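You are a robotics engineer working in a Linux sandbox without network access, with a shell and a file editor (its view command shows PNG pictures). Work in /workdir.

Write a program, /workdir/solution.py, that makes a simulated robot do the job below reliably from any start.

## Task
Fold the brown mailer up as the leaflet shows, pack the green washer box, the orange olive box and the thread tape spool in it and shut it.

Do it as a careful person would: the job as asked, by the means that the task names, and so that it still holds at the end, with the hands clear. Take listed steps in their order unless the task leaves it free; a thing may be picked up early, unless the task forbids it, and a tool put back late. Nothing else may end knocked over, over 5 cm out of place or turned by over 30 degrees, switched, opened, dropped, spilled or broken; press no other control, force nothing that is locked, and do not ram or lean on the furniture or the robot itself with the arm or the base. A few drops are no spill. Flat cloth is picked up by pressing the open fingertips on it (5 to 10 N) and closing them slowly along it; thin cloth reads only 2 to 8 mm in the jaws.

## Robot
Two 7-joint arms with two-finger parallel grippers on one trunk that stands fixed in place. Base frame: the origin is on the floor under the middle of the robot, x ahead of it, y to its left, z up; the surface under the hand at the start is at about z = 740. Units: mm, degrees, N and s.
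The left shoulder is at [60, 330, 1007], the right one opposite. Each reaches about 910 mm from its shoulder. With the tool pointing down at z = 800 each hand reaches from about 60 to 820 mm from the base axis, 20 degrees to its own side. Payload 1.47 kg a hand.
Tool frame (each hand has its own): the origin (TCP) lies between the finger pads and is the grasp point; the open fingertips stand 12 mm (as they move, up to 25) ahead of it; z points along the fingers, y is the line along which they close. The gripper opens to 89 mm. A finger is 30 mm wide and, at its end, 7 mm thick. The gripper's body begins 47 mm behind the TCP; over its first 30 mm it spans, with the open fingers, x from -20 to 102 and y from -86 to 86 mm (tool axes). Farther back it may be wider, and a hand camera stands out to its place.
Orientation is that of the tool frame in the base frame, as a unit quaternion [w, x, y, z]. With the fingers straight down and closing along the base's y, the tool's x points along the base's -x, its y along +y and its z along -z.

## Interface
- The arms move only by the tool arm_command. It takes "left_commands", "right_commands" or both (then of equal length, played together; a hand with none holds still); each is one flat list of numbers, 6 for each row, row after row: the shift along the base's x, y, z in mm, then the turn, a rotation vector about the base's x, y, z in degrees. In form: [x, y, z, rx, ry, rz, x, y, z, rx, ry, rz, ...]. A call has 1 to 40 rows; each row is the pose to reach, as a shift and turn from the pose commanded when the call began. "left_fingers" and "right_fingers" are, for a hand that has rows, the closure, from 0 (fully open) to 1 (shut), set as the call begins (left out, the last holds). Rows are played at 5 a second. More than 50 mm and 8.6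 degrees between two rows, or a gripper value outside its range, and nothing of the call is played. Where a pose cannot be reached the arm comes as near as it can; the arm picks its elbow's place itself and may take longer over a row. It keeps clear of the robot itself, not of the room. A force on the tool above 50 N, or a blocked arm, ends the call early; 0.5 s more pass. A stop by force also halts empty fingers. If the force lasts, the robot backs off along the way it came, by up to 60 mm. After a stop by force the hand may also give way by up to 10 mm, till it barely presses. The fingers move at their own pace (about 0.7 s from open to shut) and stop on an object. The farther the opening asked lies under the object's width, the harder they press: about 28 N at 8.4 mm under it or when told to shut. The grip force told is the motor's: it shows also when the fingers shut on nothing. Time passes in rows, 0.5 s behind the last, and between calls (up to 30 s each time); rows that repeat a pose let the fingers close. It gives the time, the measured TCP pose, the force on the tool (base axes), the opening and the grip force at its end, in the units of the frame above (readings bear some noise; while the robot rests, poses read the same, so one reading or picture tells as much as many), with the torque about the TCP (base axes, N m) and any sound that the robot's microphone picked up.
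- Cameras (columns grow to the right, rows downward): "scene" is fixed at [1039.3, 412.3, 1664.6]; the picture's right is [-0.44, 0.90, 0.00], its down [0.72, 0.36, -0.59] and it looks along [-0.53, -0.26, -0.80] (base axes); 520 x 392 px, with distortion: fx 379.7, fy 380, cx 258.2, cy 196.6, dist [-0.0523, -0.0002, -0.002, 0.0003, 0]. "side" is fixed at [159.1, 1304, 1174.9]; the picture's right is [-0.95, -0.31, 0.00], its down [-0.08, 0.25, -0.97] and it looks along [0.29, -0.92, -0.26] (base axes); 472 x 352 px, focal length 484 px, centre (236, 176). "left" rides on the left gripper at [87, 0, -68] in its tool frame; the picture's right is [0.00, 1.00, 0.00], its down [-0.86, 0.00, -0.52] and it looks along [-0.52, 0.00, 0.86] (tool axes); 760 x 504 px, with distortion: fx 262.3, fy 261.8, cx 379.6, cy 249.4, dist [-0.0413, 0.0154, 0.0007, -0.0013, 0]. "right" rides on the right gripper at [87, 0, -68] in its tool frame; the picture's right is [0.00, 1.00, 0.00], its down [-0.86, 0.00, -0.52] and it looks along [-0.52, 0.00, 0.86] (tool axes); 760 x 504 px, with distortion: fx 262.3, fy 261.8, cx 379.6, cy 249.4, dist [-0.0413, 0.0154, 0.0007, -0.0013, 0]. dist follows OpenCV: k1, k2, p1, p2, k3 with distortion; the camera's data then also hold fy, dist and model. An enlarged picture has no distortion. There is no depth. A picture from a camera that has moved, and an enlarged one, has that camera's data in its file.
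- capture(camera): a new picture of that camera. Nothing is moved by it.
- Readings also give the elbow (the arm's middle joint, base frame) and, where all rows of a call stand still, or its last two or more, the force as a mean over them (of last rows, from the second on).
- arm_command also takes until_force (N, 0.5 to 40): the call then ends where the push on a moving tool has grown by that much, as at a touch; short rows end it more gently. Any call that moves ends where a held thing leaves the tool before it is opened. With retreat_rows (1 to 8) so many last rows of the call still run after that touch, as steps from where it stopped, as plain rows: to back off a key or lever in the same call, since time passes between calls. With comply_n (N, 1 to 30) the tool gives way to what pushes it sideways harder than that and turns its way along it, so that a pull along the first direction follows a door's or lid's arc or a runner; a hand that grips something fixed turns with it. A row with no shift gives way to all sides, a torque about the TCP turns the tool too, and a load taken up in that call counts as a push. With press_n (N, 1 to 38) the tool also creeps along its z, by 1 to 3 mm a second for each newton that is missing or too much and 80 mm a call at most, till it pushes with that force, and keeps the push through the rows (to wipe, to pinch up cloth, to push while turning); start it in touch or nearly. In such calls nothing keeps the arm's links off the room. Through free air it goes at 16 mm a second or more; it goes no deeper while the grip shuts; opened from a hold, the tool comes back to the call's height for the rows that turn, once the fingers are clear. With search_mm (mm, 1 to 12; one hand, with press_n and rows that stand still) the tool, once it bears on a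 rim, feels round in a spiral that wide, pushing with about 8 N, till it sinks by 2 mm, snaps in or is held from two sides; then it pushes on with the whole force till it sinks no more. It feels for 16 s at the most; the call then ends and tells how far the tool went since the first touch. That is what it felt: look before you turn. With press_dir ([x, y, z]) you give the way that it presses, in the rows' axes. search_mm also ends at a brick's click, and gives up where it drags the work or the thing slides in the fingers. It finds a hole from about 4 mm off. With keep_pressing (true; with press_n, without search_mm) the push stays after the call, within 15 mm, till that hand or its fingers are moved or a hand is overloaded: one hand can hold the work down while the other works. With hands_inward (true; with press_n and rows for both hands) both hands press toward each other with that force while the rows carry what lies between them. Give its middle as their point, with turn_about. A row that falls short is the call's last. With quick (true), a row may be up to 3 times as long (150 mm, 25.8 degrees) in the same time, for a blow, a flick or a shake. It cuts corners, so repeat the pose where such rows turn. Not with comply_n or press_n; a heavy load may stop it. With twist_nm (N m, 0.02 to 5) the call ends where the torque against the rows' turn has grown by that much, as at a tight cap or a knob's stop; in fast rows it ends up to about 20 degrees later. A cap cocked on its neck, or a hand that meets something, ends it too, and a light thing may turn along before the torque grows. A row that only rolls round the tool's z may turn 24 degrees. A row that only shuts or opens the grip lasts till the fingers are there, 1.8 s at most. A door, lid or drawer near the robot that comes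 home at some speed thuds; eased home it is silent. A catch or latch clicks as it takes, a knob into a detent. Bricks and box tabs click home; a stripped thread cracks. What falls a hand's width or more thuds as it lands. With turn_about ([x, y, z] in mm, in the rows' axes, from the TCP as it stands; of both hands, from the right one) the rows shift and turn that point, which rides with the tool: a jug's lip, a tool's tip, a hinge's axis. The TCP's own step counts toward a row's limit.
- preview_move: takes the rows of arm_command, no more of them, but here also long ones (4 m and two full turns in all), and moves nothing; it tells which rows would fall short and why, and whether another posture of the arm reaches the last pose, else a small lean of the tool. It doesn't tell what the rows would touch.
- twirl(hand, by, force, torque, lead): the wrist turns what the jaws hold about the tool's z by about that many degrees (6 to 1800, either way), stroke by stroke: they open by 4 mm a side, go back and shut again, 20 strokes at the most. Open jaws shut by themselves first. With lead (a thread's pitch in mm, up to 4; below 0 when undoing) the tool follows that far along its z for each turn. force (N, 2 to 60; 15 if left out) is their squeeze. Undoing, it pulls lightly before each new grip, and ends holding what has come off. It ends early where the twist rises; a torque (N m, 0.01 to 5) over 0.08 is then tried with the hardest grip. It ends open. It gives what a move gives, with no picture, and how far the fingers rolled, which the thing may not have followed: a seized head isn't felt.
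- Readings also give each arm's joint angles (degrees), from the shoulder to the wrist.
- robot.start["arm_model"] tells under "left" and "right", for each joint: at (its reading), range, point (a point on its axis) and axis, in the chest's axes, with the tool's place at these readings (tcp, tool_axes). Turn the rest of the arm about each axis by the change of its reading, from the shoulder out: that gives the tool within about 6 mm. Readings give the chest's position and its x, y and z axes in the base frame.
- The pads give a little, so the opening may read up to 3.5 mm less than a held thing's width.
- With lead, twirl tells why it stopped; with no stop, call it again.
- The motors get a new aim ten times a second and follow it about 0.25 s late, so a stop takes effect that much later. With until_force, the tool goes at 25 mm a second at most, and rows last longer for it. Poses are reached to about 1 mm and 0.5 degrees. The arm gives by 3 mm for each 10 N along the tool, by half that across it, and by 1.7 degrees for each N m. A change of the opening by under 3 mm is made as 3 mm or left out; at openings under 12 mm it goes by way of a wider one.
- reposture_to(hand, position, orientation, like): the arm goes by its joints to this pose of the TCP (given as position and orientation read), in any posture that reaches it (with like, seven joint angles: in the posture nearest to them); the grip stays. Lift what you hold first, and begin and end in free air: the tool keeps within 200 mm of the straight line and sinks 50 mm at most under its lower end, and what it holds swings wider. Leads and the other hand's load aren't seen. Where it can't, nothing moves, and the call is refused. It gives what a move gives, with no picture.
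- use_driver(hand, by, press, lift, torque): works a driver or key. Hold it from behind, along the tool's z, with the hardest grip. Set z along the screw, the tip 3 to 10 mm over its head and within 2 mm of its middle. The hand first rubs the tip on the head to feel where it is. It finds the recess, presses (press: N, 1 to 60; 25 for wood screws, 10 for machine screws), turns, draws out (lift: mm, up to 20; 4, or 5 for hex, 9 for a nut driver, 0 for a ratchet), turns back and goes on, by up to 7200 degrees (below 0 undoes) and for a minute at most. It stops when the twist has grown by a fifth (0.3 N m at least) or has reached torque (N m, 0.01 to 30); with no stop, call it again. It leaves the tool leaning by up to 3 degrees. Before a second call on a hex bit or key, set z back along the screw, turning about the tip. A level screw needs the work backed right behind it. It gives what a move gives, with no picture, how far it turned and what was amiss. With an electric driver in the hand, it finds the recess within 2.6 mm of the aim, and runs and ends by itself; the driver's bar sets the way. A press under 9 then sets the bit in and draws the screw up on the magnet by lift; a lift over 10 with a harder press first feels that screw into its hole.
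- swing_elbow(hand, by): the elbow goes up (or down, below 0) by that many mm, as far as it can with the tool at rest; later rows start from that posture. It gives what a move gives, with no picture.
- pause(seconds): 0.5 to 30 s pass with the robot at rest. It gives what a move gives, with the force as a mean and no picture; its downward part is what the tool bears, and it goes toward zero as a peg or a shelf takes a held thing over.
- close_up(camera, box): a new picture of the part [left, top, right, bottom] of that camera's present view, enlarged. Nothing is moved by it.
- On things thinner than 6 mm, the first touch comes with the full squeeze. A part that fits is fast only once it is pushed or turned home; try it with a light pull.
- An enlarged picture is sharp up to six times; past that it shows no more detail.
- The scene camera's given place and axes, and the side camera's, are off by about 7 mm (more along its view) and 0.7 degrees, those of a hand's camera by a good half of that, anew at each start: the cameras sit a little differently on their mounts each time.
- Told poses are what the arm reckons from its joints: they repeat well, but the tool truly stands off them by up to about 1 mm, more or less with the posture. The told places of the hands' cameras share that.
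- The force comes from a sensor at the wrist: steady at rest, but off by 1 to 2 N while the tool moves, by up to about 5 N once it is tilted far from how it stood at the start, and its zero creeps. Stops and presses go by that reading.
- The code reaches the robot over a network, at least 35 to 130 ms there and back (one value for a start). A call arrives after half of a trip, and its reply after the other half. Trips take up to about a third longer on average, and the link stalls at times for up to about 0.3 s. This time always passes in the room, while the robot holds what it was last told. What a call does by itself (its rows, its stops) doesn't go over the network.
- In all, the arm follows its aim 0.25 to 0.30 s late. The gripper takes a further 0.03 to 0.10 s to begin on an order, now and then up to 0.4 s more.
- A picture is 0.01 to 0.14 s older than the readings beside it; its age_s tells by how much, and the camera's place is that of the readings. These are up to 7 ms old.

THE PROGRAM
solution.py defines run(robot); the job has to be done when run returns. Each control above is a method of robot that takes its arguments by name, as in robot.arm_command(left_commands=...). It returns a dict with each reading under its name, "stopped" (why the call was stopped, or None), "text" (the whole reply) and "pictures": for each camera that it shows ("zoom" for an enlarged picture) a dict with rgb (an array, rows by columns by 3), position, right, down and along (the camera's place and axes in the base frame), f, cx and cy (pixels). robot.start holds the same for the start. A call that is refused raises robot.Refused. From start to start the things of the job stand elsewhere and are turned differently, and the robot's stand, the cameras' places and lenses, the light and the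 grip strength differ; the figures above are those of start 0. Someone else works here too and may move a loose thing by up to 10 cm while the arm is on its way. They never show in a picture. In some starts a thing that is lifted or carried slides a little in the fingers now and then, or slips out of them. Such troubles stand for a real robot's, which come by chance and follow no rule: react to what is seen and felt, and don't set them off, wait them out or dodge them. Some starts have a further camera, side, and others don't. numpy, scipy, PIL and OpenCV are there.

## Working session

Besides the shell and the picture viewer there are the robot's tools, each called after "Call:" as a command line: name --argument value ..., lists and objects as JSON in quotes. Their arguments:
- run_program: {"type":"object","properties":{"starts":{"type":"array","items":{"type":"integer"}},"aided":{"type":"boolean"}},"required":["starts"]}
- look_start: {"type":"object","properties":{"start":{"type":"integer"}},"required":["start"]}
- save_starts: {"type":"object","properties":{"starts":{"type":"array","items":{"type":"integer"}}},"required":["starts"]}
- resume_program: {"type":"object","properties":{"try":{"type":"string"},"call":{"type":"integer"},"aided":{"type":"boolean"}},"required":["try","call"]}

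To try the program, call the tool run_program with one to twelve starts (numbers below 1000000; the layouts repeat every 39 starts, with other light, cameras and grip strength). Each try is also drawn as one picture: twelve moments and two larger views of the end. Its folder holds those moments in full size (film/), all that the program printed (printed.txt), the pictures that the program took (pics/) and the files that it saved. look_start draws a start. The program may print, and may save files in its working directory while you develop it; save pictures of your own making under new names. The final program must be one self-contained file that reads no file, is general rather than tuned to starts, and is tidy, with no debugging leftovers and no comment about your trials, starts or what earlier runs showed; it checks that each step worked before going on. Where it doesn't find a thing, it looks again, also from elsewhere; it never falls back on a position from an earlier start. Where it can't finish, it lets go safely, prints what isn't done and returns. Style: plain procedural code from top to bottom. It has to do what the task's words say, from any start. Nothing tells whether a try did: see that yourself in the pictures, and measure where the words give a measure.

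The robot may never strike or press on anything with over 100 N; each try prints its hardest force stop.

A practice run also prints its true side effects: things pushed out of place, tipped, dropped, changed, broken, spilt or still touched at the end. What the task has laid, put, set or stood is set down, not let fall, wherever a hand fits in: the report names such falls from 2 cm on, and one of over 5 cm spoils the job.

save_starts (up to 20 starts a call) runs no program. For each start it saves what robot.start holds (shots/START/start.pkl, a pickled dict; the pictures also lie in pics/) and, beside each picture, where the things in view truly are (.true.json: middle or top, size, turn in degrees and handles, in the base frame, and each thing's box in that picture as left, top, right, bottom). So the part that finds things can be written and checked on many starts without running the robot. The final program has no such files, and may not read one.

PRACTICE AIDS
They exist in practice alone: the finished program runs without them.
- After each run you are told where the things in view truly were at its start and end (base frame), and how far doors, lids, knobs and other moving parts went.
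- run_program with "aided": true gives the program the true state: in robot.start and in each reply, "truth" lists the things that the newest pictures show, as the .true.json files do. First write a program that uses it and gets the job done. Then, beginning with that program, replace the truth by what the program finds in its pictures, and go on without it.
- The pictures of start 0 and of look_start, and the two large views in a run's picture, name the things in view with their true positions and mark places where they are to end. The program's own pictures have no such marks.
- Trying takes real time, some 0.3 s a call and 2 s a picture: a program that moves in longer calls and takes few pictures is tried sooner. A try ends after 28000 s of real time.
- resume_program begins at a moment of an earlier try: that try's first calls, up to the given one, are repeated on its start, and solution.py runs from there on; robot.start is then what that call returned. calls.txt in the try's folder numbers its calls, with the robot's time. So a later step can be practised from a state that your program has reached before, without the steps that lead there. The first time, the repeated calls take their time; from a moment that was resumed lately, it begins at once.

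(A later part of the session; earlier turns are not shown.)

```bash
cd /workdir && ls && cat mk.sh last.sh && wc -l core.py see.py lay.py fold.py dbg.py e9.py
```

```text
__pycache__
bak
c1.py
c2.py
core.py
dbg.py
e1.py
e10.py
e2.py
e3.py
e4.py
e5.py
e6.py
e7.py
e8.py
e9.py
fake.py
fold.py
geo.py
k1.py
k2.py
k3.py
k4.py
k5.py
k6.py
kin.py
last.sh
lay.py
lib0.py
mk.sh
o1
o2
pics
r1.py
r2.py
reach.py
rec.pkl
runs
see.py
shots
solution.py
start0
steps.py
steps2.py
t1.py
t2.py
t3.py
t4.py
tools_truth.py
v
#!/bin/bash
cat "$@" > /workdir/solution.py; python3 -m py_compile /workdir/solution.py
#!/bin/bash
# last.sh [run number] : prints the logs of that run
n=${1:-$(ls /workdir/runs | tail -1 | cut -d_ -f1)}
for d in /workdir/runs/${n}_start${2:-*}; do echo "== $d"; grep -v '^$' $d/printed.txt | grep -v "^ *!! .'stops so far[^']*'.$" | sed 's/ [LR]\(baea\|frea\|ouwa\|inwa\|wato\)=\(89\|90\|91\)\b//g' | ( [ -n "$Q" ] && cat || sed 's/ q \[[^]]*\]//g' ) | sed 's/  */ /g; s/\[ /[/g; s/ \]/]/g' | grep -E "${G:-.}" | cut -c1-${W:-230}; [ -f $d/sheet.png ] && cp $d/sheet.png /workdir/v/sheet.png; done; true
  268 core.py
  252 see.py
  252 lay.py
  449 fold.py
  134 dbg.py
    8 e9.py
 1363 total
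```

```bash
cd /workdir && cat core.py
```

```text
import cv2
import numpy as np
from scipy.optimize import least_squares
from scipy.spatial.transform import Rotation

HANDS = ('left', 'right')
SIGN = {'left': -1, 'right': 1}
OTHER = {'left': 'right', 'right': 'left'}
X, Y, Z = np.eye(3)
TABLE = 740.0
CARD = 3.0

# The flat blank, about the middle of its base, x to its right and y toward the lid.
# A crease: the panel it hangs on, its outward direction and its distance from the middle.
CREASES = {'front wall': ('base', -Y, 56.5), 'back wall': ('base', Y, 56.5),
           'lid': ('back wall', Y, 125.6), 'tuck flap': ('lid', Y, 235.0)}
OUTLINES = {'base': [(-93.3, -56.5), (93.3, -56.5), (93.3, 56.5), (-93.3, 56.5)],
            'front wall': [(-90, -125.3), (90, -125.3), (90, -56.5), (-90, -56.5)],
            'back wall': [(-90, 56.5), (90, 56.5), (90, 125.6), (-90, 125.6)],
            'lid': [(-82, 125.6), (82, 125.6), (82, 235), (-82, 235)],
            'tuck flap': [(-76, 235), (76, 235), (76, 286), (65, 297), (-65, 297), (-76, 286)]}
EAR = [(90, 59.6), (137.5, 59.6), (141.5, 63.5), (141.5, 108.4), (117.3, 121.9), (90, 123.6)]
WING = [(82, 128), (100.8, 133.6), (117, 145.4), (130.8, 160.6), (141, 175), (141, 207.4), (82, 228.4)]
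for side, sign in SIGN.items():
    for part, parent, at, outline in (
            ('front ear', 'front wall', 90.0, [(x, -y) for x, y in EAR]),
            ('back ear', 'back wall', 90.0, EAR),
            ('outer wall', 'base', 93.3, [(93.3, -58), (162.4, -58), (162.4, 58), (93.3, 58)]),
            ('wall top', f'{side} outer wall', 162.4, [(162.4, -56), (169.1, -54), (169.1, 54), (162.4, 56)]),
            ('inner wall', f'{side} wall top', 169.1, [(169.1, -54), (235.5, -51), (235.5, 51), (169.1, 54)]),
            ('lid wing', 'lid', 82.0, WING)):
        CREASES[f'{side} {part}'] = parent, sign * X, at
        OUTLINES[f'{side} {part}'] = [(sign * x, y) for x, y in outline]

PIVOT = np.array([0, 55.0, 0])

# The things to pack, by length and width. The hand fits only into the middle of the mailer,
# so each is set down there (x, y) and pushed on to its last x; at the back the hand leans away from the lid.
THINGS = {'green washer box': (62, 40), 'orange olive box': (56, 42), 'thread tape spool': (52, 52)}
PLACES = {'green washer box': (-10, 24, -43), 'orange olive box': (-14, -23, -46), 'thread tape spool': (21, -12, 21)}
LEANS = {'green washer box': 8, 'orange olive box': 0, 'thread tape spool': 0}
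THING_HEIGHT = 16.0

SHOULDERS = {hand: np.array([60, -330 * sign, 1007.0]) for hand, sign in SIGN.items()}
LINKS = np.array([[0, 0, 0], [0, 0, 0], [0, 0, 293], [52.5, 0, 0], [-77.5, 0, 342.5], [0, 0, 0], [-76, 0, 97], [0, 0, 150]])
LIMITS = np.array([[-175, 175], [-116, 118], [-175, 175], [-3, 181], [-175, 175], [-95, 178], [-175, 175]])

CELL = 3.0
GRID = np.dstack(np.meshgrid(np.arange(150, 1000, CELL), np.arange(-750, 750, CELL), indexing='ij'))
RING = np.uint8(np.abs(np.hypot(*np.mgrid[-7:8, -7:8]) * CELL - 19) < 1.6)

state = {}
things = {}
aim = {}
fold = {}


class Failed(Exception):
    pass


# ---------------------------------------------------------------- geometry

def sin(a):
    return np.sin(np.radians(a))


def cos(a):
    return np.cos(np.radians(a))


def wrap(angle):
    return (angle + 180) % 360 - 180


def heading(v):
    return np.degrees(np.arctan2(v[1], v[0]))


def unit(v):
    return np.asarray(v, float) / np.linalg.norm(v)


def rot(v):
    return cv2.Rodrigues(np.radians(np.asarray(v, float)))[0]


def rotvec(R):
    return Rotation.from_matrix(R).as_rotvec(degrees=True)


def pose(p, R=np.eye(3)):
    T = np.eye(4)
    T[:3, :3], T[:3, 3] = R, p
    return T


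def lying(x, y, yaw, z=TABLE + CARD / 2):
    return pose([x, y, z], rot(Z * yaw))


def place_of(T):
    return np.array([T[0, 3], T[1, 3], heading(T[:3, 0])])


def apply(T, points):
    return np.asarray(points, float) @ T[:3, :3].T + T[:3, 3]


def turn_about(point, v):
    R = rot(v)
    return pose(point - R @ point, R)


def apart(A, B):
    """The distance and the angle between two poses."""
    return np.array([np.linalg.norm(B[:3, 3] - A[:3, 3]), np.linalg.norm(rotvec(B[:3, :3] @ A[:3, :3].T))])


def between(A, B, t):
    return pose(A[:3, 3] + (B[:3, 3] - A[:3, 3]) * t, rot(rotvec(B[:3, :3] @ A[:3, :3].T) * t) @ A[:3, :3])


def panel(name, angles={}, mailer=None):
    """Takes flat-blank coordinates of a panel to the base frame."""
    if name == 'base':
        return state['mailer'] if mailer is None else mailer
    parent, out, at = CREASES[name]
    return panel(parent, angles, mailer) @ turn_about(out * at, np.cross(out, Z) * angles.get(name, fold[name]))


def tool(point, z, x, ahead=0.0):
    """The tool pose that points along z, its camera toward x, with the point that far ahead of the TCP."""
    z = unit(z)
    x = unit(x - z * (x @ z))
    return pose(np.asarray(point, float) - ahead * z, np.column_stack([x, np.cross(z, x), z]))


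def on(name, point, z, x, angles={}, ahead=0.0):
    """A tool pose given in a panel's flat coordinates."""
    return panel(name, angles) @ tool(point, z, x, ahead)


def twist(hand, T):
    """How far a hand that points down has its camera turned from straight away from its shoulder."""
    return SIGN[hand] * wrap(heading(T[:3, 0]) - heading(T[:3, 3] - SHOULDERS[hand]))


def tips(opening):
    """How far the fingertips stand ahead of the TCP."""
    return 12 + 55 * (np.sqrt(1 - (opening / 110 - 0.15) ** 2) - 0.752)


def joints_for(hand, T, elbow=0.0, seeds=None):
    """Joint angles that reach a pose, and their margin to the limits."""
    best = None
    for seed in seeds or [[35, 15, elbow, 100, 0, 65, roll] for roll in (0, 120, -120)]:
        q = np.array(seed, float)
        for _ in range(60):
            p, R, axes, points = SHOULDERS[hand], np.eye(3), [], []
            for i in range(7):
                p, axis = p + R @ LINKS[i], Y if i % 2 else Z * SIGN[hand]
                axes.append(R @ axis)
                points.append(p)
                R = R @ rot(axis * q[i])
            p = p + R @ LINKS[7]
            error = np.r_[(T[:3, 3] - p) / 300, np.radians(rotvec(T[:3, :3] @ (R * [-1, -1, 1]).T))]
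            if np.linalg.norm(error) < 1e-4:
                break
            J = np.hstack([np.cross(axes, p - np.array(points)) / 300, axes]).T
            J[:, 2] = 0
            step = np.degrees(J.T @ np.linalg.solve(J @ J.T + 1e-3 * np.eye(6), error))
            q += step * min(1, 25 / np.abs(step).max())
        q[[0, 4, 6]] = wrap(q[[0, 4, 6]])
        margin = min((q - LIMITS[:, 0]).min(), (LIMITS[:, 1] - q).min()) - 1000 * np.linalg.norm(error)
        if best is None or margin > best[1]:
            best = q, margin
        if margin > 10:
            break
    return best


# ---------------------------------------------------------------- moving

def where(hand):
    w, x, y, z = state['reply'][hand + '_orientation']
    return pose(state['reply'][hand + '_position'], Rotation.from_quat([x, y, z, w]).as_matrix())


def opening(hand):
    return state['reply'][hand + '_opening']


def force(hand):
    reply = state['reply']
    return np.array(reply.get(hand + '_mean force', reply[hand + '_wrist_force']))


def move(paths, mm=40.0, deg=8.0, jaws={}, rest=0, holding=False, **options):
    """Plays the hands' paths together, that fast a row; jaws are openings. Returns why it stopped, if it did."""
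    paths = {h: [aim[h]] + (list(p) if isinstance(p, list) else [p]) for h, p in paths.items()}
    rows = {h: [] for h in paths}
    for i in range(1, max(map(len, paths.values()))):
        legs = {h: (p[min(i, len(p)) - 1], p[min(i, len(p) - 1)]) for h, p in paths.items()}
        count = int(np.ceil(max(max(*apart(A, B) / [mm, deg], 1) for A, B in legs.values()) - 1e-6))
        for h, (A, B) in legs.items():
            rows[h] += [between(A, B, (k + 1) / count) for k in range(count)]
    rows = {h: r + r[-1:] * rest for h, r in rows.items()}
    while any(rows.values()):
        count = min([40] + [k for h, r in rows.items() for k, T in enumerate(r) if apart(aim[h], T)[1] > 165])
        call = {h + '_fingers': float(np.clip(1 - w / 88.8, 0, 1)) for h, w in jaws.items()}
        for h, r in rows.items():
            call[h + '_commands'] = [round(float(v), 3) for T in r[:count]
                                     for v in (*(T[:3, 3] - aim[h][:3, 3]), *rotvec(T[:3, :3] @ aim[h][:3, :3].T))]
        reply = state['reply'] = state['robot'].arm_command(**call, **options)
        why = reply['stopped'] or ('out of reach' if 'out of reach' in reply['text'] else None)
        note(reply)
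        for h, r in rows.items():
            aim[h] = where(h) if why or 'press_n' in options else r[:count][-1]
        if why and 'left the tool' in why and not holding:
            done = max(0, int(why.split('row ')[1].split()[0]) - 2)
            return move({h: r[done:] for h, r in rows.items()}, **options)
        if why:
            return why
        rows, jaws = {h: r[count:] for h, r in rows.items()}, {}
    return None


def go(paths, **options):
    """A move that has to arrive."""
    why = move(paths, **options)
    if why:
        raise Failed(f'a move was cut short: {why}')


def set_jaws(hand, width):
    go({hand: aim[hand]}, jaws={hand: width}, rest=3)


def shifted(T, x=0.0, y=0.0, z=0.0):
    """A pose, shifted along the mailer's axes."""
    return pose(state['mailer'][:3, :3] @ [x, y, z]) @ T


def swing_to(hand, T, width=None, elbow=0.0):
    """Goes by the joints to a pose in free air, in a posture that leaves room for what follows."""
    q = np.clip(joints_for(hand, T, elbow)[0], LIMITS[:, 0], LIMITS[:, 1])
    x, y, z, w = Rotation.from_matrix(T[:3, :3]).as_quat().tolist()
    state['reply'] = state['robot'].reposture_to(hand=hand, position=T[:3, 3].tolist(), orientation=[w, x, y, z], like=q.tolist())
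    note(state['reply'])
    if state['reply']['stopped']:
        aim[hand] = where(hand)
        raise Failed(f"a swing was cut short: {state['reply']['stopped']}")
    aim[hand] = T
    if width is not None:
        set_jaws(hand, width)


def swing_both(poses, width):
    for hand in sorted(HANDS, key=lambda h: -apart(poses[h], aim[OTHER[h]])[0]):
        swing_to(hand, poses[hand])
    go(poses, jaws={h: width for h in HANDS}, rest=3)


def begin(robot):
    state.update(robot=robot, reply=robot.start, casts={}, mounts={h: np.zeros(6) for h in HANDS})
    aim.update({h: where(h) for h in HANDS})
    fold.update({name: 0.0 for name in CREASES})
```

```bash
cd /workdir && cat fold.py
```

```text
# ---------------------------------------------------------------- front and back wall

def grip_card(hand, what, thickness=CARD):
    set_jaws(hand, 0)
    show(what, hand)
    if not thickness - 2 < opening(hand) < thickness + 4:
        raise Failed(f'the {what} is not in the jaws')


def let_go(hand, width=45):
    set_jaws(hand, width)
    go({hand: shifted(aim[hand], z=75)})


def slide_mailer(hand, spot):
    """Slides the mailer over the table with the hand that holds it."""
    go({hand: spot @ np.linalg.inv(state['mailer']) @ aim[hand]}, mm=8, deg=2, rest=1)
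    state['mailer'] = spot


def bear_down(hand, newtons):
    """Lowers the fingertips onto the card and leaves them pressing straight down."""
    go({hand: aim[hand]}, rest=2)
    idle = force(hand)
    if not move({hand: shifted(aim[hand], z=-20)}, mm=2, until_force=3):
        raise Failed('the hand found nothing to press on')
    outward = unit((aim[hand][:3, 3] - SHOULDERS[hand]) * [1, 1, 0])
    error = -newtons * Z
    for _ in range(4):
        go({hand: pose(error * [0.25, 0.25, 0.42] + 0.12 * error[2] * outward) @ aim[hand]}, mm=4, rest=2)
        error = force(hand) - idle - newtons * Z
        if np.linalg.norm(error[:2]) < 2 and abs(error[2]) < 0.2 * newtons:
            break


def front_grip(x, camera, angle=90.0, out=0.0):
    return on('front wall', [x, -116.5, 0], Y, camera * X, {'front wall': angle}, out)


def raise_front():
    """While the left hand holds the back wall down, the right one lifts the rest like a book's cover, then lays the base back."""
    def book(angle):
        return state['mailer'] @ turn_about([0, 56.5, 0], -X * angle)

    def ramp(angle, depth):
        along = np.array([0, cos(max(60, angle)), -sin(max(60, angle))])
        edge = apply(np.linalg.inv(state['mailer']) @ book(angle), [35, -125.3, -CARD / 2])
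        return on('base', edge + np.cross(X, along) * 30, along, -X, ahead=tips(60) - depth)

    def gripped(angle, front):
        return book(angle) @ np.linalg.inv(state['mailer']) @ front_grip(35, -1, front)

    hold = on('base', [-30, 95, 12], [0, -sin(20), -cos(20)], Y, ahead=tips(60))
    swing_to('left', shifted(hold, z=45), 60)
    go({'left': hold})
    bear_down('left', 22)
    swing_to('right', shifted(ramp(0, 15), y=-15, z=80), 60)
    find_mailer(look('right'))
    go({'right': [shifted(ramp(0, 15), y=-12), ramp(0, 15)]}, mm=15)
    for a, b in ((0, 10), (10, 30), (30, 60)):
        go({'right': [ramp(t, 15 + t / 5) for t in np.linspace(a, b, 6)]}, mm=12, rest=1)
    go({'right': gripped(66, 0)}, jaws={'right': 0}, mm=4, rest=3)
    show('gripped')
    if opening('right') < 1:
        raise Failed('the front wall is not in the jaws')
    go({'right': [gripped(a, 0) for a in np.linspace(66, 90, 5)]}, mm=15)
    go({'right': [gripped(a, 90 - a) for a in np.linspace(90, 50, 6)]}, mm=15)
    go({'left': shifted(aim['left'], z=15)})
    go({'left': [shifted(aim['left'], z=40), shifted(aim['left'], x=-230, z=120)]})
    go({'right': [gripped(a, 90 - a) for a in np.linspace(50, 0, 8)]}, mm=12)
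    show('down', 'right')
    fold.update({'front wall': 90, 'back wall': 38})


def crease_walls():
    """Folds both walls well past upright, so that they spring back to nearly that; the back one is turned by a wing."""
    def wing(wall, lid, out=0.0, raised=0.0):
        hinge = state['mailer'] @ turn_about([0, -56.5, 0], X * raised) @ np.linalg.inv(state['mailer'])
        return hinge @ on('lid', [-126, 192, 0], [cos(25), -sin(25), 0], -Y, {'back wall': wall, 'lid': lid}, out)

    slide_mailer('right', work_spot(-20, 8))
    go({'right': [front_grip(35, -1, a) for a in np.linspace(90, 138, 6)]}, mm=12, rest=1)
    go({'right': [front_grip(35, -1, a) for a in np.linspace(138, 50, 10)]}, mm=12)
    fold['front wall'] = 50
    look_at_mailer('left', 'back wall')
    now = fold['back wall']
    swing_to('left', wing(now, 0, 70), 45)
    go({'left': wing(now, 0)}, mm=15)
    grip_card('left', 'wing')
    for a, b in ((now, 90), (90, 120), (120, 148)):
        go({'left': [wing(t, np.interp(t, [100, 148], [0, -20]), 0, np.interp(t, [now, now + 25], [0, 2]))
                     for t in np.linspace(a, b, 6)]}, mm=12, rest=2)
    show('page')
    snap('page')
    go({'left': [wing(t, -6, 0, 1) for t in np.linspace(135, 76, 8)]}, mm=12)
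    set_jaws('left', 45)
    go({'left': wing(76, -6, 80), 'right': [front_grip(35, -1, a) for a in np.linspace(50, 77, 4)]}, mm=20)
    slide_mailer('right', work_spot())
    let_go('right')
    fold.update({'front wall': 72, 'back wall': 62, 'lid': -6})


# ---------------------------------------------------------------- ears

def hold_front(hand):
    s = SIGN[hand]
    look_at_mailer(OTHER[hand], 'front wall', 'back wall', 'lid')
    angle = min(90, fold['front wall'] + 15)
    swing_to(hand, front_grip(s * 42, s, angle, 75), 60)
    go({hand: front_grip(s * 42, s, angle)}, mm=15)
    grip_card(hand, 'front wall')
    go({hand: front_grip(s * 42, s)}, mm=10)
    fold['front wall'] = 90
    look_at_mailer(OTHER[hand], 'back wall')


def peg(hand, wall, angle, radius):
    """The pose in which the shut fingers bear an ear to that angle."""
    s, (_, up, at) = SIGN[hand], CREASES[wall + ' wall']
    slope, height, camera, swings = (34, 30, -Y, [-10, -5, 15, 35]) if wall == 'back' else (60, 26, s * X, [-10, 0, 10, 20])
    swing = np.interp(angle, [-25, 0, 60, 160], swings)
    T = tool(np.zeros(3), -cos(slope) * (s * cos(swing) * X - sin(swing) * up) - sin(slope) * Z, camera)
    lean = np.interp(angle, [-34, 0], [58, 72]) if wall == 'back' else 90
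    W = panel(wall + ' wall', {wall + ' wall': lean}, np.eye(4))
    face = W[:3, :3] @ [s * sin(angle), 0, -cos(angle)]
    point = apply(W, np.array([s * (90 + radius * cos(angle)), 0, radius * sin(angle)]) + up * (at + height))
    T[:3, 3] = point + face * (5.5 + np.abs(face @ T[:3, :2]) @ [11, 2]) - T[:3, 2] * (tips(0) - 4)
    T[2, 3] += max(0, 21 - apply(T, [0, 0, tips(0)])[2])
    return state['mailer'] @ T


def fold_ears(hand):
    s = SIGN[hand]
    for wall, top in (('back', 160), ('front', 155)):
        start, last = peg(hand, wall, -34, 41), peg(hand, wall, 70, 36)
        swing_to(hand, shifted(start, x=s * 55, z=70), 0)
        go({hand: [shifted(start, x=s * 45, z=10), start]}, mm=20)
        go({hand: [peg(hand, wall, a, np.interp(a, [30, 90], [40, 34])) for a in np.linspace(-12, top, 15)]}, mm=10, rest=2)
        show('ear', hand)
        go({hand: [peg(hand, wall, a, 34) for a in np.linspace(top, 85, 6)]
            + [last, shifted(last, x=s * 50, z=20), shifted(last, x=s * 70, z=90)]}, mm=15)
        fold[f'{hand} {wall} ear'] = 76


def pinch_ears(hand):
    """Takes both ears of a side together and pushes them down, which stands both walls upright."""
    def pads(y, z, tilt, out=0.0):
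        return on('base', [SIGN[hand] * 90.5, y, z], [0, sin(tilt), -cos(tilt)], -Y, ahead=tips(0) + out)

    swing_to(hand, pads(15, 31, 30, 90), 40)
    go({hand: pads(15, 31, 30)}, mm=15)
    grip_card(hand, 'ears')
    for y, z, tilt in ((6, 13, 15), (-1, 2, 0), (-5, -5, 0), (-7, -9, 0), (-8, -12, 0), (-9, -15, 0)):
        go({hand: shifted(pads(y, z, tilt), x=SIGN[hand] * 2)}, mm=3, deg=4, rest=2)
        tip = apply(np.linalg.inv(state['mailer']) @ where(hand), tips(0) * Z)
        if force(hand)[2] > 35 or tip[2] < 3:
            break
    show('pushed', hand)
    snap('pushed')
    go({hand: pads(tip[1], tip[2] + 1, 0)}, mm=4, rest=2)
    show('settled', hand)
    fold.update({'back wall': 90, f'{hand} back ear': 90, f'{hand} front ear': 90})


def open_lid_wide():
    def push(angle):
        P = panel('lid', {'lid': angle}, np.eye(4))
        return on('base', apply(P, [-40, 208, 5]), [0.25, 0.62, -0.74], -X, ahead=tips(0) - 3.5)

    swing_to('left', push(20), 0)
    go({'left': [push(a) for a in (0, -25, -47, -25, 0)]}, mm=12)
    go({'left': [push(20), shifted(push(20), x=-200, y=-30)]})
    fold['lid'] = -12


# ---------------------------------------------------------------- side walls

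def roll_side(hand):
    """The other hand lifts the mailer to let the open jaws under a side; they roll it up over the ears and squeeze it home."""
    s, holder = SIGN[hand], OTHER[hand]

    def jaws(x, z, slope, width=60):
        inward = np.array([-s * sin(slope), 0, cos(slope)])
        along = np.array([-s * cos(slope), 0, -sin(slope)]) * cos(6) + Y * sin(6)
        return on('base', np.array([s * x, -27, z]) + inward * width / 2, along, Y, ahead=tips(width))

    level = aim[holder]
    swing_to(hand, jaws(300, 90, 20), 60)
    go({holder: shifted(level, z=116), hand: jaws(300, 30, 20)}, mm=15)
    go({hand: [jaws(270, 22, 20), jaws(232, 22, 20)]}, mm=15)
    go({holder: [shifted(level, z=95), level], hand: [aim[hand], jaws(208, 22, 20)]}, mm=12)
    snap('down')
    for path in ([(165, 22, 20), (142, 32, 20), (125, 52, 20), (96.5, 57, 20)], [(96.5, 56, 40), (96, 53, 55), (96, 47, 68), (96, 42, 90)]):
        go({hand: [jaws(*p) for p in path]}, mm=8, deg=4, rest=2)
        snap('plough')
    for width, z in ((46, 32), (36, 15)):
        go({hand: jaws(96, z, 90, width)}, jaws={hand: width}, mm=6, rest=1)
    go({hand: jaws(94.8, 15, 90, 9.7)}, jaws={hand: 0}, rest=5)
    snap('squeezed')
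    if not 7 < opening(hand) < 13:
        raise Failed('the side wall is not in the jaws')
    go({hand: jaws(94.8, -5, 90, 9.7)}, mm=3, rest=2)
    show('dragged', hand)
    go({hand: jaws(94.8, 8, 90, 9.7)}, jaws={hand: 24}, rest=3)
    grip_card(hand, 'side wall', 9)
    fold.update({f'{hand} {part}': 90 for part in ('outer wall', 'wall top', 'inner wall', 'front ear', 'back ear')})


def seat_walls():
    """Presses both side walls down, so that their tabs sit fully in the slots."""
    def spot(hand, x, height):
        return on('base', [SIGN[hand] * x, -12, 71 + height], -Z, SIGN[hand] * X, ahead=tips(30))

    swing_both({h: spot(h, 150, 70) for h in HANDS}, 30)
    go({h: [spot(h, 90, 25), spot(h, 90, 4)] for h in HANDS}, mm=20)
    go({h: aim[h] for h in HANDS}, rest=12, press_n=22)
    show('seated')
    go({h: [spot(h, 90, 30), spot(h, 200, 90)] for h in HANDS})


def fold_tray():
    raise_front()
    snap('raised')
    crease_walls()
    snap('walls')
    hold_front('right')
    fold_ears('left')
    let_go('right')
    go({'right': shifted(aim['right'], x=150, z=30)})
    hold_front('left')
    fold_ears('right')
    snap('ears')
    pinch_ears('right')
    let_go('left')
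    open_lid_wide()
    snap('pinched')
    roll_side('left')
    snap('left')
    set_jaws('right', 30)
    go({'right': shifted(aim['right'], z=110)})
    roll_side('right')
    go({h: aim[h] for h in HANDS}, jaws={h: 30 for h in HANDS}, rest=3)
    go({h: [shifted(aim[h], z=90), shifted(aim[h], SIGN[h] * 120, -30, 170)] for h in HANDS})
    snap('right')
    look_at_mailer('right', 'lid')
    seat_walls()
    snap('tray')


# ---------------------------------------------------------------- packing

def in_tray(x, y, height, lean, width):
    return on('base', [x, y, CARD / 2 + 4.5 + 12 * sin(lean) + height], [0, sin(lean), -cos(lean)], -Y, ahead=tips(width))


def carry(hand, place, turned):
    """Takes the hand on its level to a place and to that twist; returns why it stopped, if it did."""
    start, path = aim[hand], []
    for share in np.linspace(0, 1, 9)[1:]:
        T = pose(share * (place - start[:3, 3]) * [1, 1, 0]) @ start
        turn = SIGN[hand] * (np.interp(share, [0, 1], [twist(hand, start), turned]) - twist(hand, T))
        path.append(turn_about(T[:3, 3], Z * turn) @ T)
    return move({hand: path}, mm=35, holding=True)


def find_in_tray(hand, name):
    """Looks into the mailer; returns the thing's place in it, or None."""
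    go({hand: in_tray(0, 5, 105, 4, 80)}, jaws={hand: 80}, mm=25, rest=2)
    place = find_thing(name, look(hand), TABLE + CARD)
    things[name] = place
    check(name)
    if place is not None:
        place = place_of(np.linalg.inv(state['mailer']) @ lying(*place))
    return place if place is not None and abs(place[0]) < 70 and abs(place[1]) < 45 else None


def nudge(hand, name, x):
    """Pushes a thing from there to its place, with the shut fingers."""
    def behind(middle, height=1.0):
        return in_tray(min(middle + THINGS[name][0] / 2 + 7.5, 38), PLACES[name][1], height, LEANS[name], 0)

    go({hand: behind(x + 7, 30)}, jaws={hand: 0}, mm=25, rest=3)
    if not move({hand: behind(x + 7)}, mm=5, until_force=6):
        move({hand: behind(PLACES[name][2])}, mm=4, until_force=6, rest=1)
    show('nudged', hand)
    go({hand: [shifted(aim[hand], x=5), shifted(aim[hand], x=5, z=95)]}, mm=25)


def put_in(hand, name):
    """Carries a thing round the mailer's side, sets it down inside and pushes it to its place; returns whether it is in."""
    x, y, end = PLACES[name]

    def held(x, y, height):
        return in_tray(x, y, height, LEANS[name], THINGS[name][0])

    level = held(x, y, 95)[2, 3]
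    if (move({hand: shifted(aim[hand], z=level - aim[hand][2, 3])}, mm=25, holding=True)
            or carry(hand, apply(state['mailer'], [SIGN[hand] * 280, -20, 0]), twist(hand, held(x, y, 0)))):
        return False
    look_at_mailer(OTHER[hand], 'lid')
    if move({hand: [held(SIGN[hand] * 150, -15, 95), held(x, y, 95)]}, mm=25, holding=True):
        return False
    if set_down(hand, held(x, y, 0), 8):
        go({hand: shifted(aim[hand], z=30)}, mm=10)
    go({hand: shifted(aim[hand], z=level - aim[hand][2, 3])}, mm=25)
    for attempt in range(3):
        place = find_in_tray(hand, name)
        if place is None or end == x or place[0] < end + 4:
            break
        nudge(hand, name, place[0])
    return place is not None


def pack(name):
    for attempt in range(5):
        look_for(name)
        watcher = OTHER[hand_for(name)]
        rise(watcher)
        swing_to(watcher, viewpoint(watcher), 80)
        hand = pick_up(name, packing=True)
        if hand and put_in(hand, name):
            snap(name[:6], size=130)
            return
    raise Failed(f'the {name} could not be packed')


# ---------------------------------------------------------------- wings, tuck flap and lid

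def wall_grip(hand, out=0.0):
    return on('base', [SIGN[hand] * 90, -15, 28], [0, sin(22), -cos(22)], -Y, ahead=tips(9) + out)


def hold_wall(hand):
    swing_to(hand, shifted(wall_grip(hand, 110), x=SIGN[hand] * 90), 34)
    go({hand: [wall_grip(hand, 80), wall_grip(hand, 50), wall_grip(hand)]}, mm=20)
    grip_card(hand, 'side wall', 9)


def let_go_wall(hand):
    set_jaws(hand, 30)
    go({hand: [wall_grip(hand, 70), shifted(wall_grip(hand, 110), x=SIGN[hand] * 90)]}, mm=25)


def crease_tuck(hand):
    """Folds the tuck flap only so far that it still springs against the front wall, which keeps the lid shut."""
    s = SIGN[hand]

    def grip(angle, out=0.0):
        return on('tuck flap', [s * 60, 270, 0], [-s * cos(20), -sin(20), 0], -Y, {'tuck flap': angle}, out)

    swing_to(hand, grip(0, 70), 60)
    go({hand: grip(0)}, mm=15)
    grip_card(hand, 'tuck flap')
    go({hand: [grip(a) for a in np.linspace(0, 112, 12)]}, mm=15, rest=2)
    go({hand: [grip(a) for a in np.linspace(112, 62, 6)]}, mm=15)
    set_jaws(hand, 45)
    go({hand: grip(62, 90)})
    fold['tuck flap'] = 60


def crease_wing(hand):
    """Sweeps a wing round onto the lid with the open jaws and squeezes it nearly flat, so that it springs back to square."""
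    s = SIGN[hand]

    def jaws(x, z, swing, width):
        normal = np.array([s * sin(swing), 0, cos(swing)])
        along = np.array([-s * cos(swing), 0, sin(swing)]) * cos(25) - Y * sin(25)
        return on('lid', np.array([s * x, 183, z]) - normal * width / 2, along, -Y, ahead=tips(width))

    look_at_mailer(hand, 'lid', 'tuck flap')
    swing_to(hand, jaws(220, -50, 28, 66), 66)
    go({hand: jaws(136, -20, 28, 66)}, mm=25)
    for path in ([(134, 15, 28), (121, 37, 28), (103, 47, 28)], [(82, 49, 28), (62, 45, 18), (44, 36, 0)]):
        go({hand: [jaws(*p, 66) for p in path]}, mm=10, rest=1)
        snap('sweep', size=150)
    for width in (38, 14):
        go({hand: jaws(42, width - 1.5, 0, width)}, jaws={hand: width}, mm=4, rest=2)
    show('hem', hand)
    go({hand: jaws(58, 30, 0, 36)}, jaws={hand: 36}, mm=6, rest=1)
    go({hand: [jaws(x, z, 0, 36) for x, z in ((75, 34), (100, 32), (220, 20))]}, mm=15)
    fold[f'{hand} lid wing'] = 91


def hold_rim(hand):
    s = SIGN[hand]
    rim = on('base', [s * 99, -8, 69.3], [-s * sin(18), 0, -cos(18)], s * X, ahead=tips(50))
    swing_to(hand, shifted(rim, x=s * 100, z=70), 50)
    go({hand: [shifted(rim, x=s * 10, z=25), shifted(rim, z=6)]}, mm=20)
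    bear_down(hand, 26)


def straddle(lid, tuck, width, pitch=None, reach=None):
    """Fingertips either side of the tuck flap's crease; pitch leaves the lid's finger free, reach the flap's."""
    L, F = (panel(name, {'lid': lid, 'tuck flap': tuck}, np.eye(4)) for name in ('lid', 'tuck flap'))
    front = apply(F, [42, 265, -2])
    if pitch is None:
        backs = apply(L, [[42, y, -2] for y in np.arange(160, 235, 0.25)])
        across = unit(backs[np.argmin(np.abs(np.linalg.norm(backs - front, axis=1) - width))] - front)
    else:
        across = np.array([0, cos(pitch), sin(pitch)])
    if reach is not None:
        front = apply(L, [42, 235 - reach, -2]) - across * width
    return on('base', front + across * width / 2, np.cross(across, X), -X, ahead=tips(width) - 1.5)


def shut_lid(hand):
    """Brings the lid down with the tuck flap pinched in, lets the flap go behind the front wall and presses the lid home."""
    def part(path, **options):
        go({hand: path}, mm=8, deg=5, rest=1, **options)

    first = straddle(fold['lid'], 60, 66, -20)
    swing_to(hand, shifted(first, z=90), 66)
    part([shifted(first, z=40), first] + [straddle(a, 62 + a / 7, 66, -20) for a in (0, 14, 28)])
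    part([straddle(30, 68, 40)], jaws={hand: 40})
    for path in ([(37, 85), (44, 102)], [(49, 113), (56, 114)], [(63, 111), (69, 106)]):
        part([straddle(*p, 40) for p in path], until_force=18)
    snap('tucked', size=150)
    part([straddle(70, 100, 62, 20, 38)], jaws={hand: 62})
    part([straddle(a, 90, 62, 20, 38) for a in (77, 84)], until_force=18)
    move({hand: straddle(92, 90, 62, 20, 38)}, mm=8, deg=5, rest=1, until_force=15)
    show('shut')
    part([shifted(aim[hand], y=-5, z=30)])
    fold.update({'lid': 90, 'tuck flap': 90})


def close_mailer():
    for hand in HANDS:
        rise(hand)
    swing_to('right', viewpoint('right'), 80)
    look_at_mailer('left', 'lid')
    hold_wall('right')
    slide_mailer('right', work_spot(0, 7))
    crease_tuck('left')
    crease_wing('left')
    hold_wall('left')
    let_go_wall('right')
    slide_mailer('left', work_spot(-45, -9))
    crease_wing('right')
    let_go_wall('left')
    snap('wings', size=150)
    look_at_mailer('right', 'lid', 'tuck flap', 'left lid wing', 'right lid wing')
    hold_rim('left')
    go({'right': shifted(aim['right'], z=90)})
    shut_lid('right')
    go({'left': [shifted(aim['left'], z=30), shifted(aim['left'], x=-100, z=80)], 'right': shifted(aim['right'], z=80)})
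    look_at_mailer('right', 'lid')
    snap('end', size=150)
```

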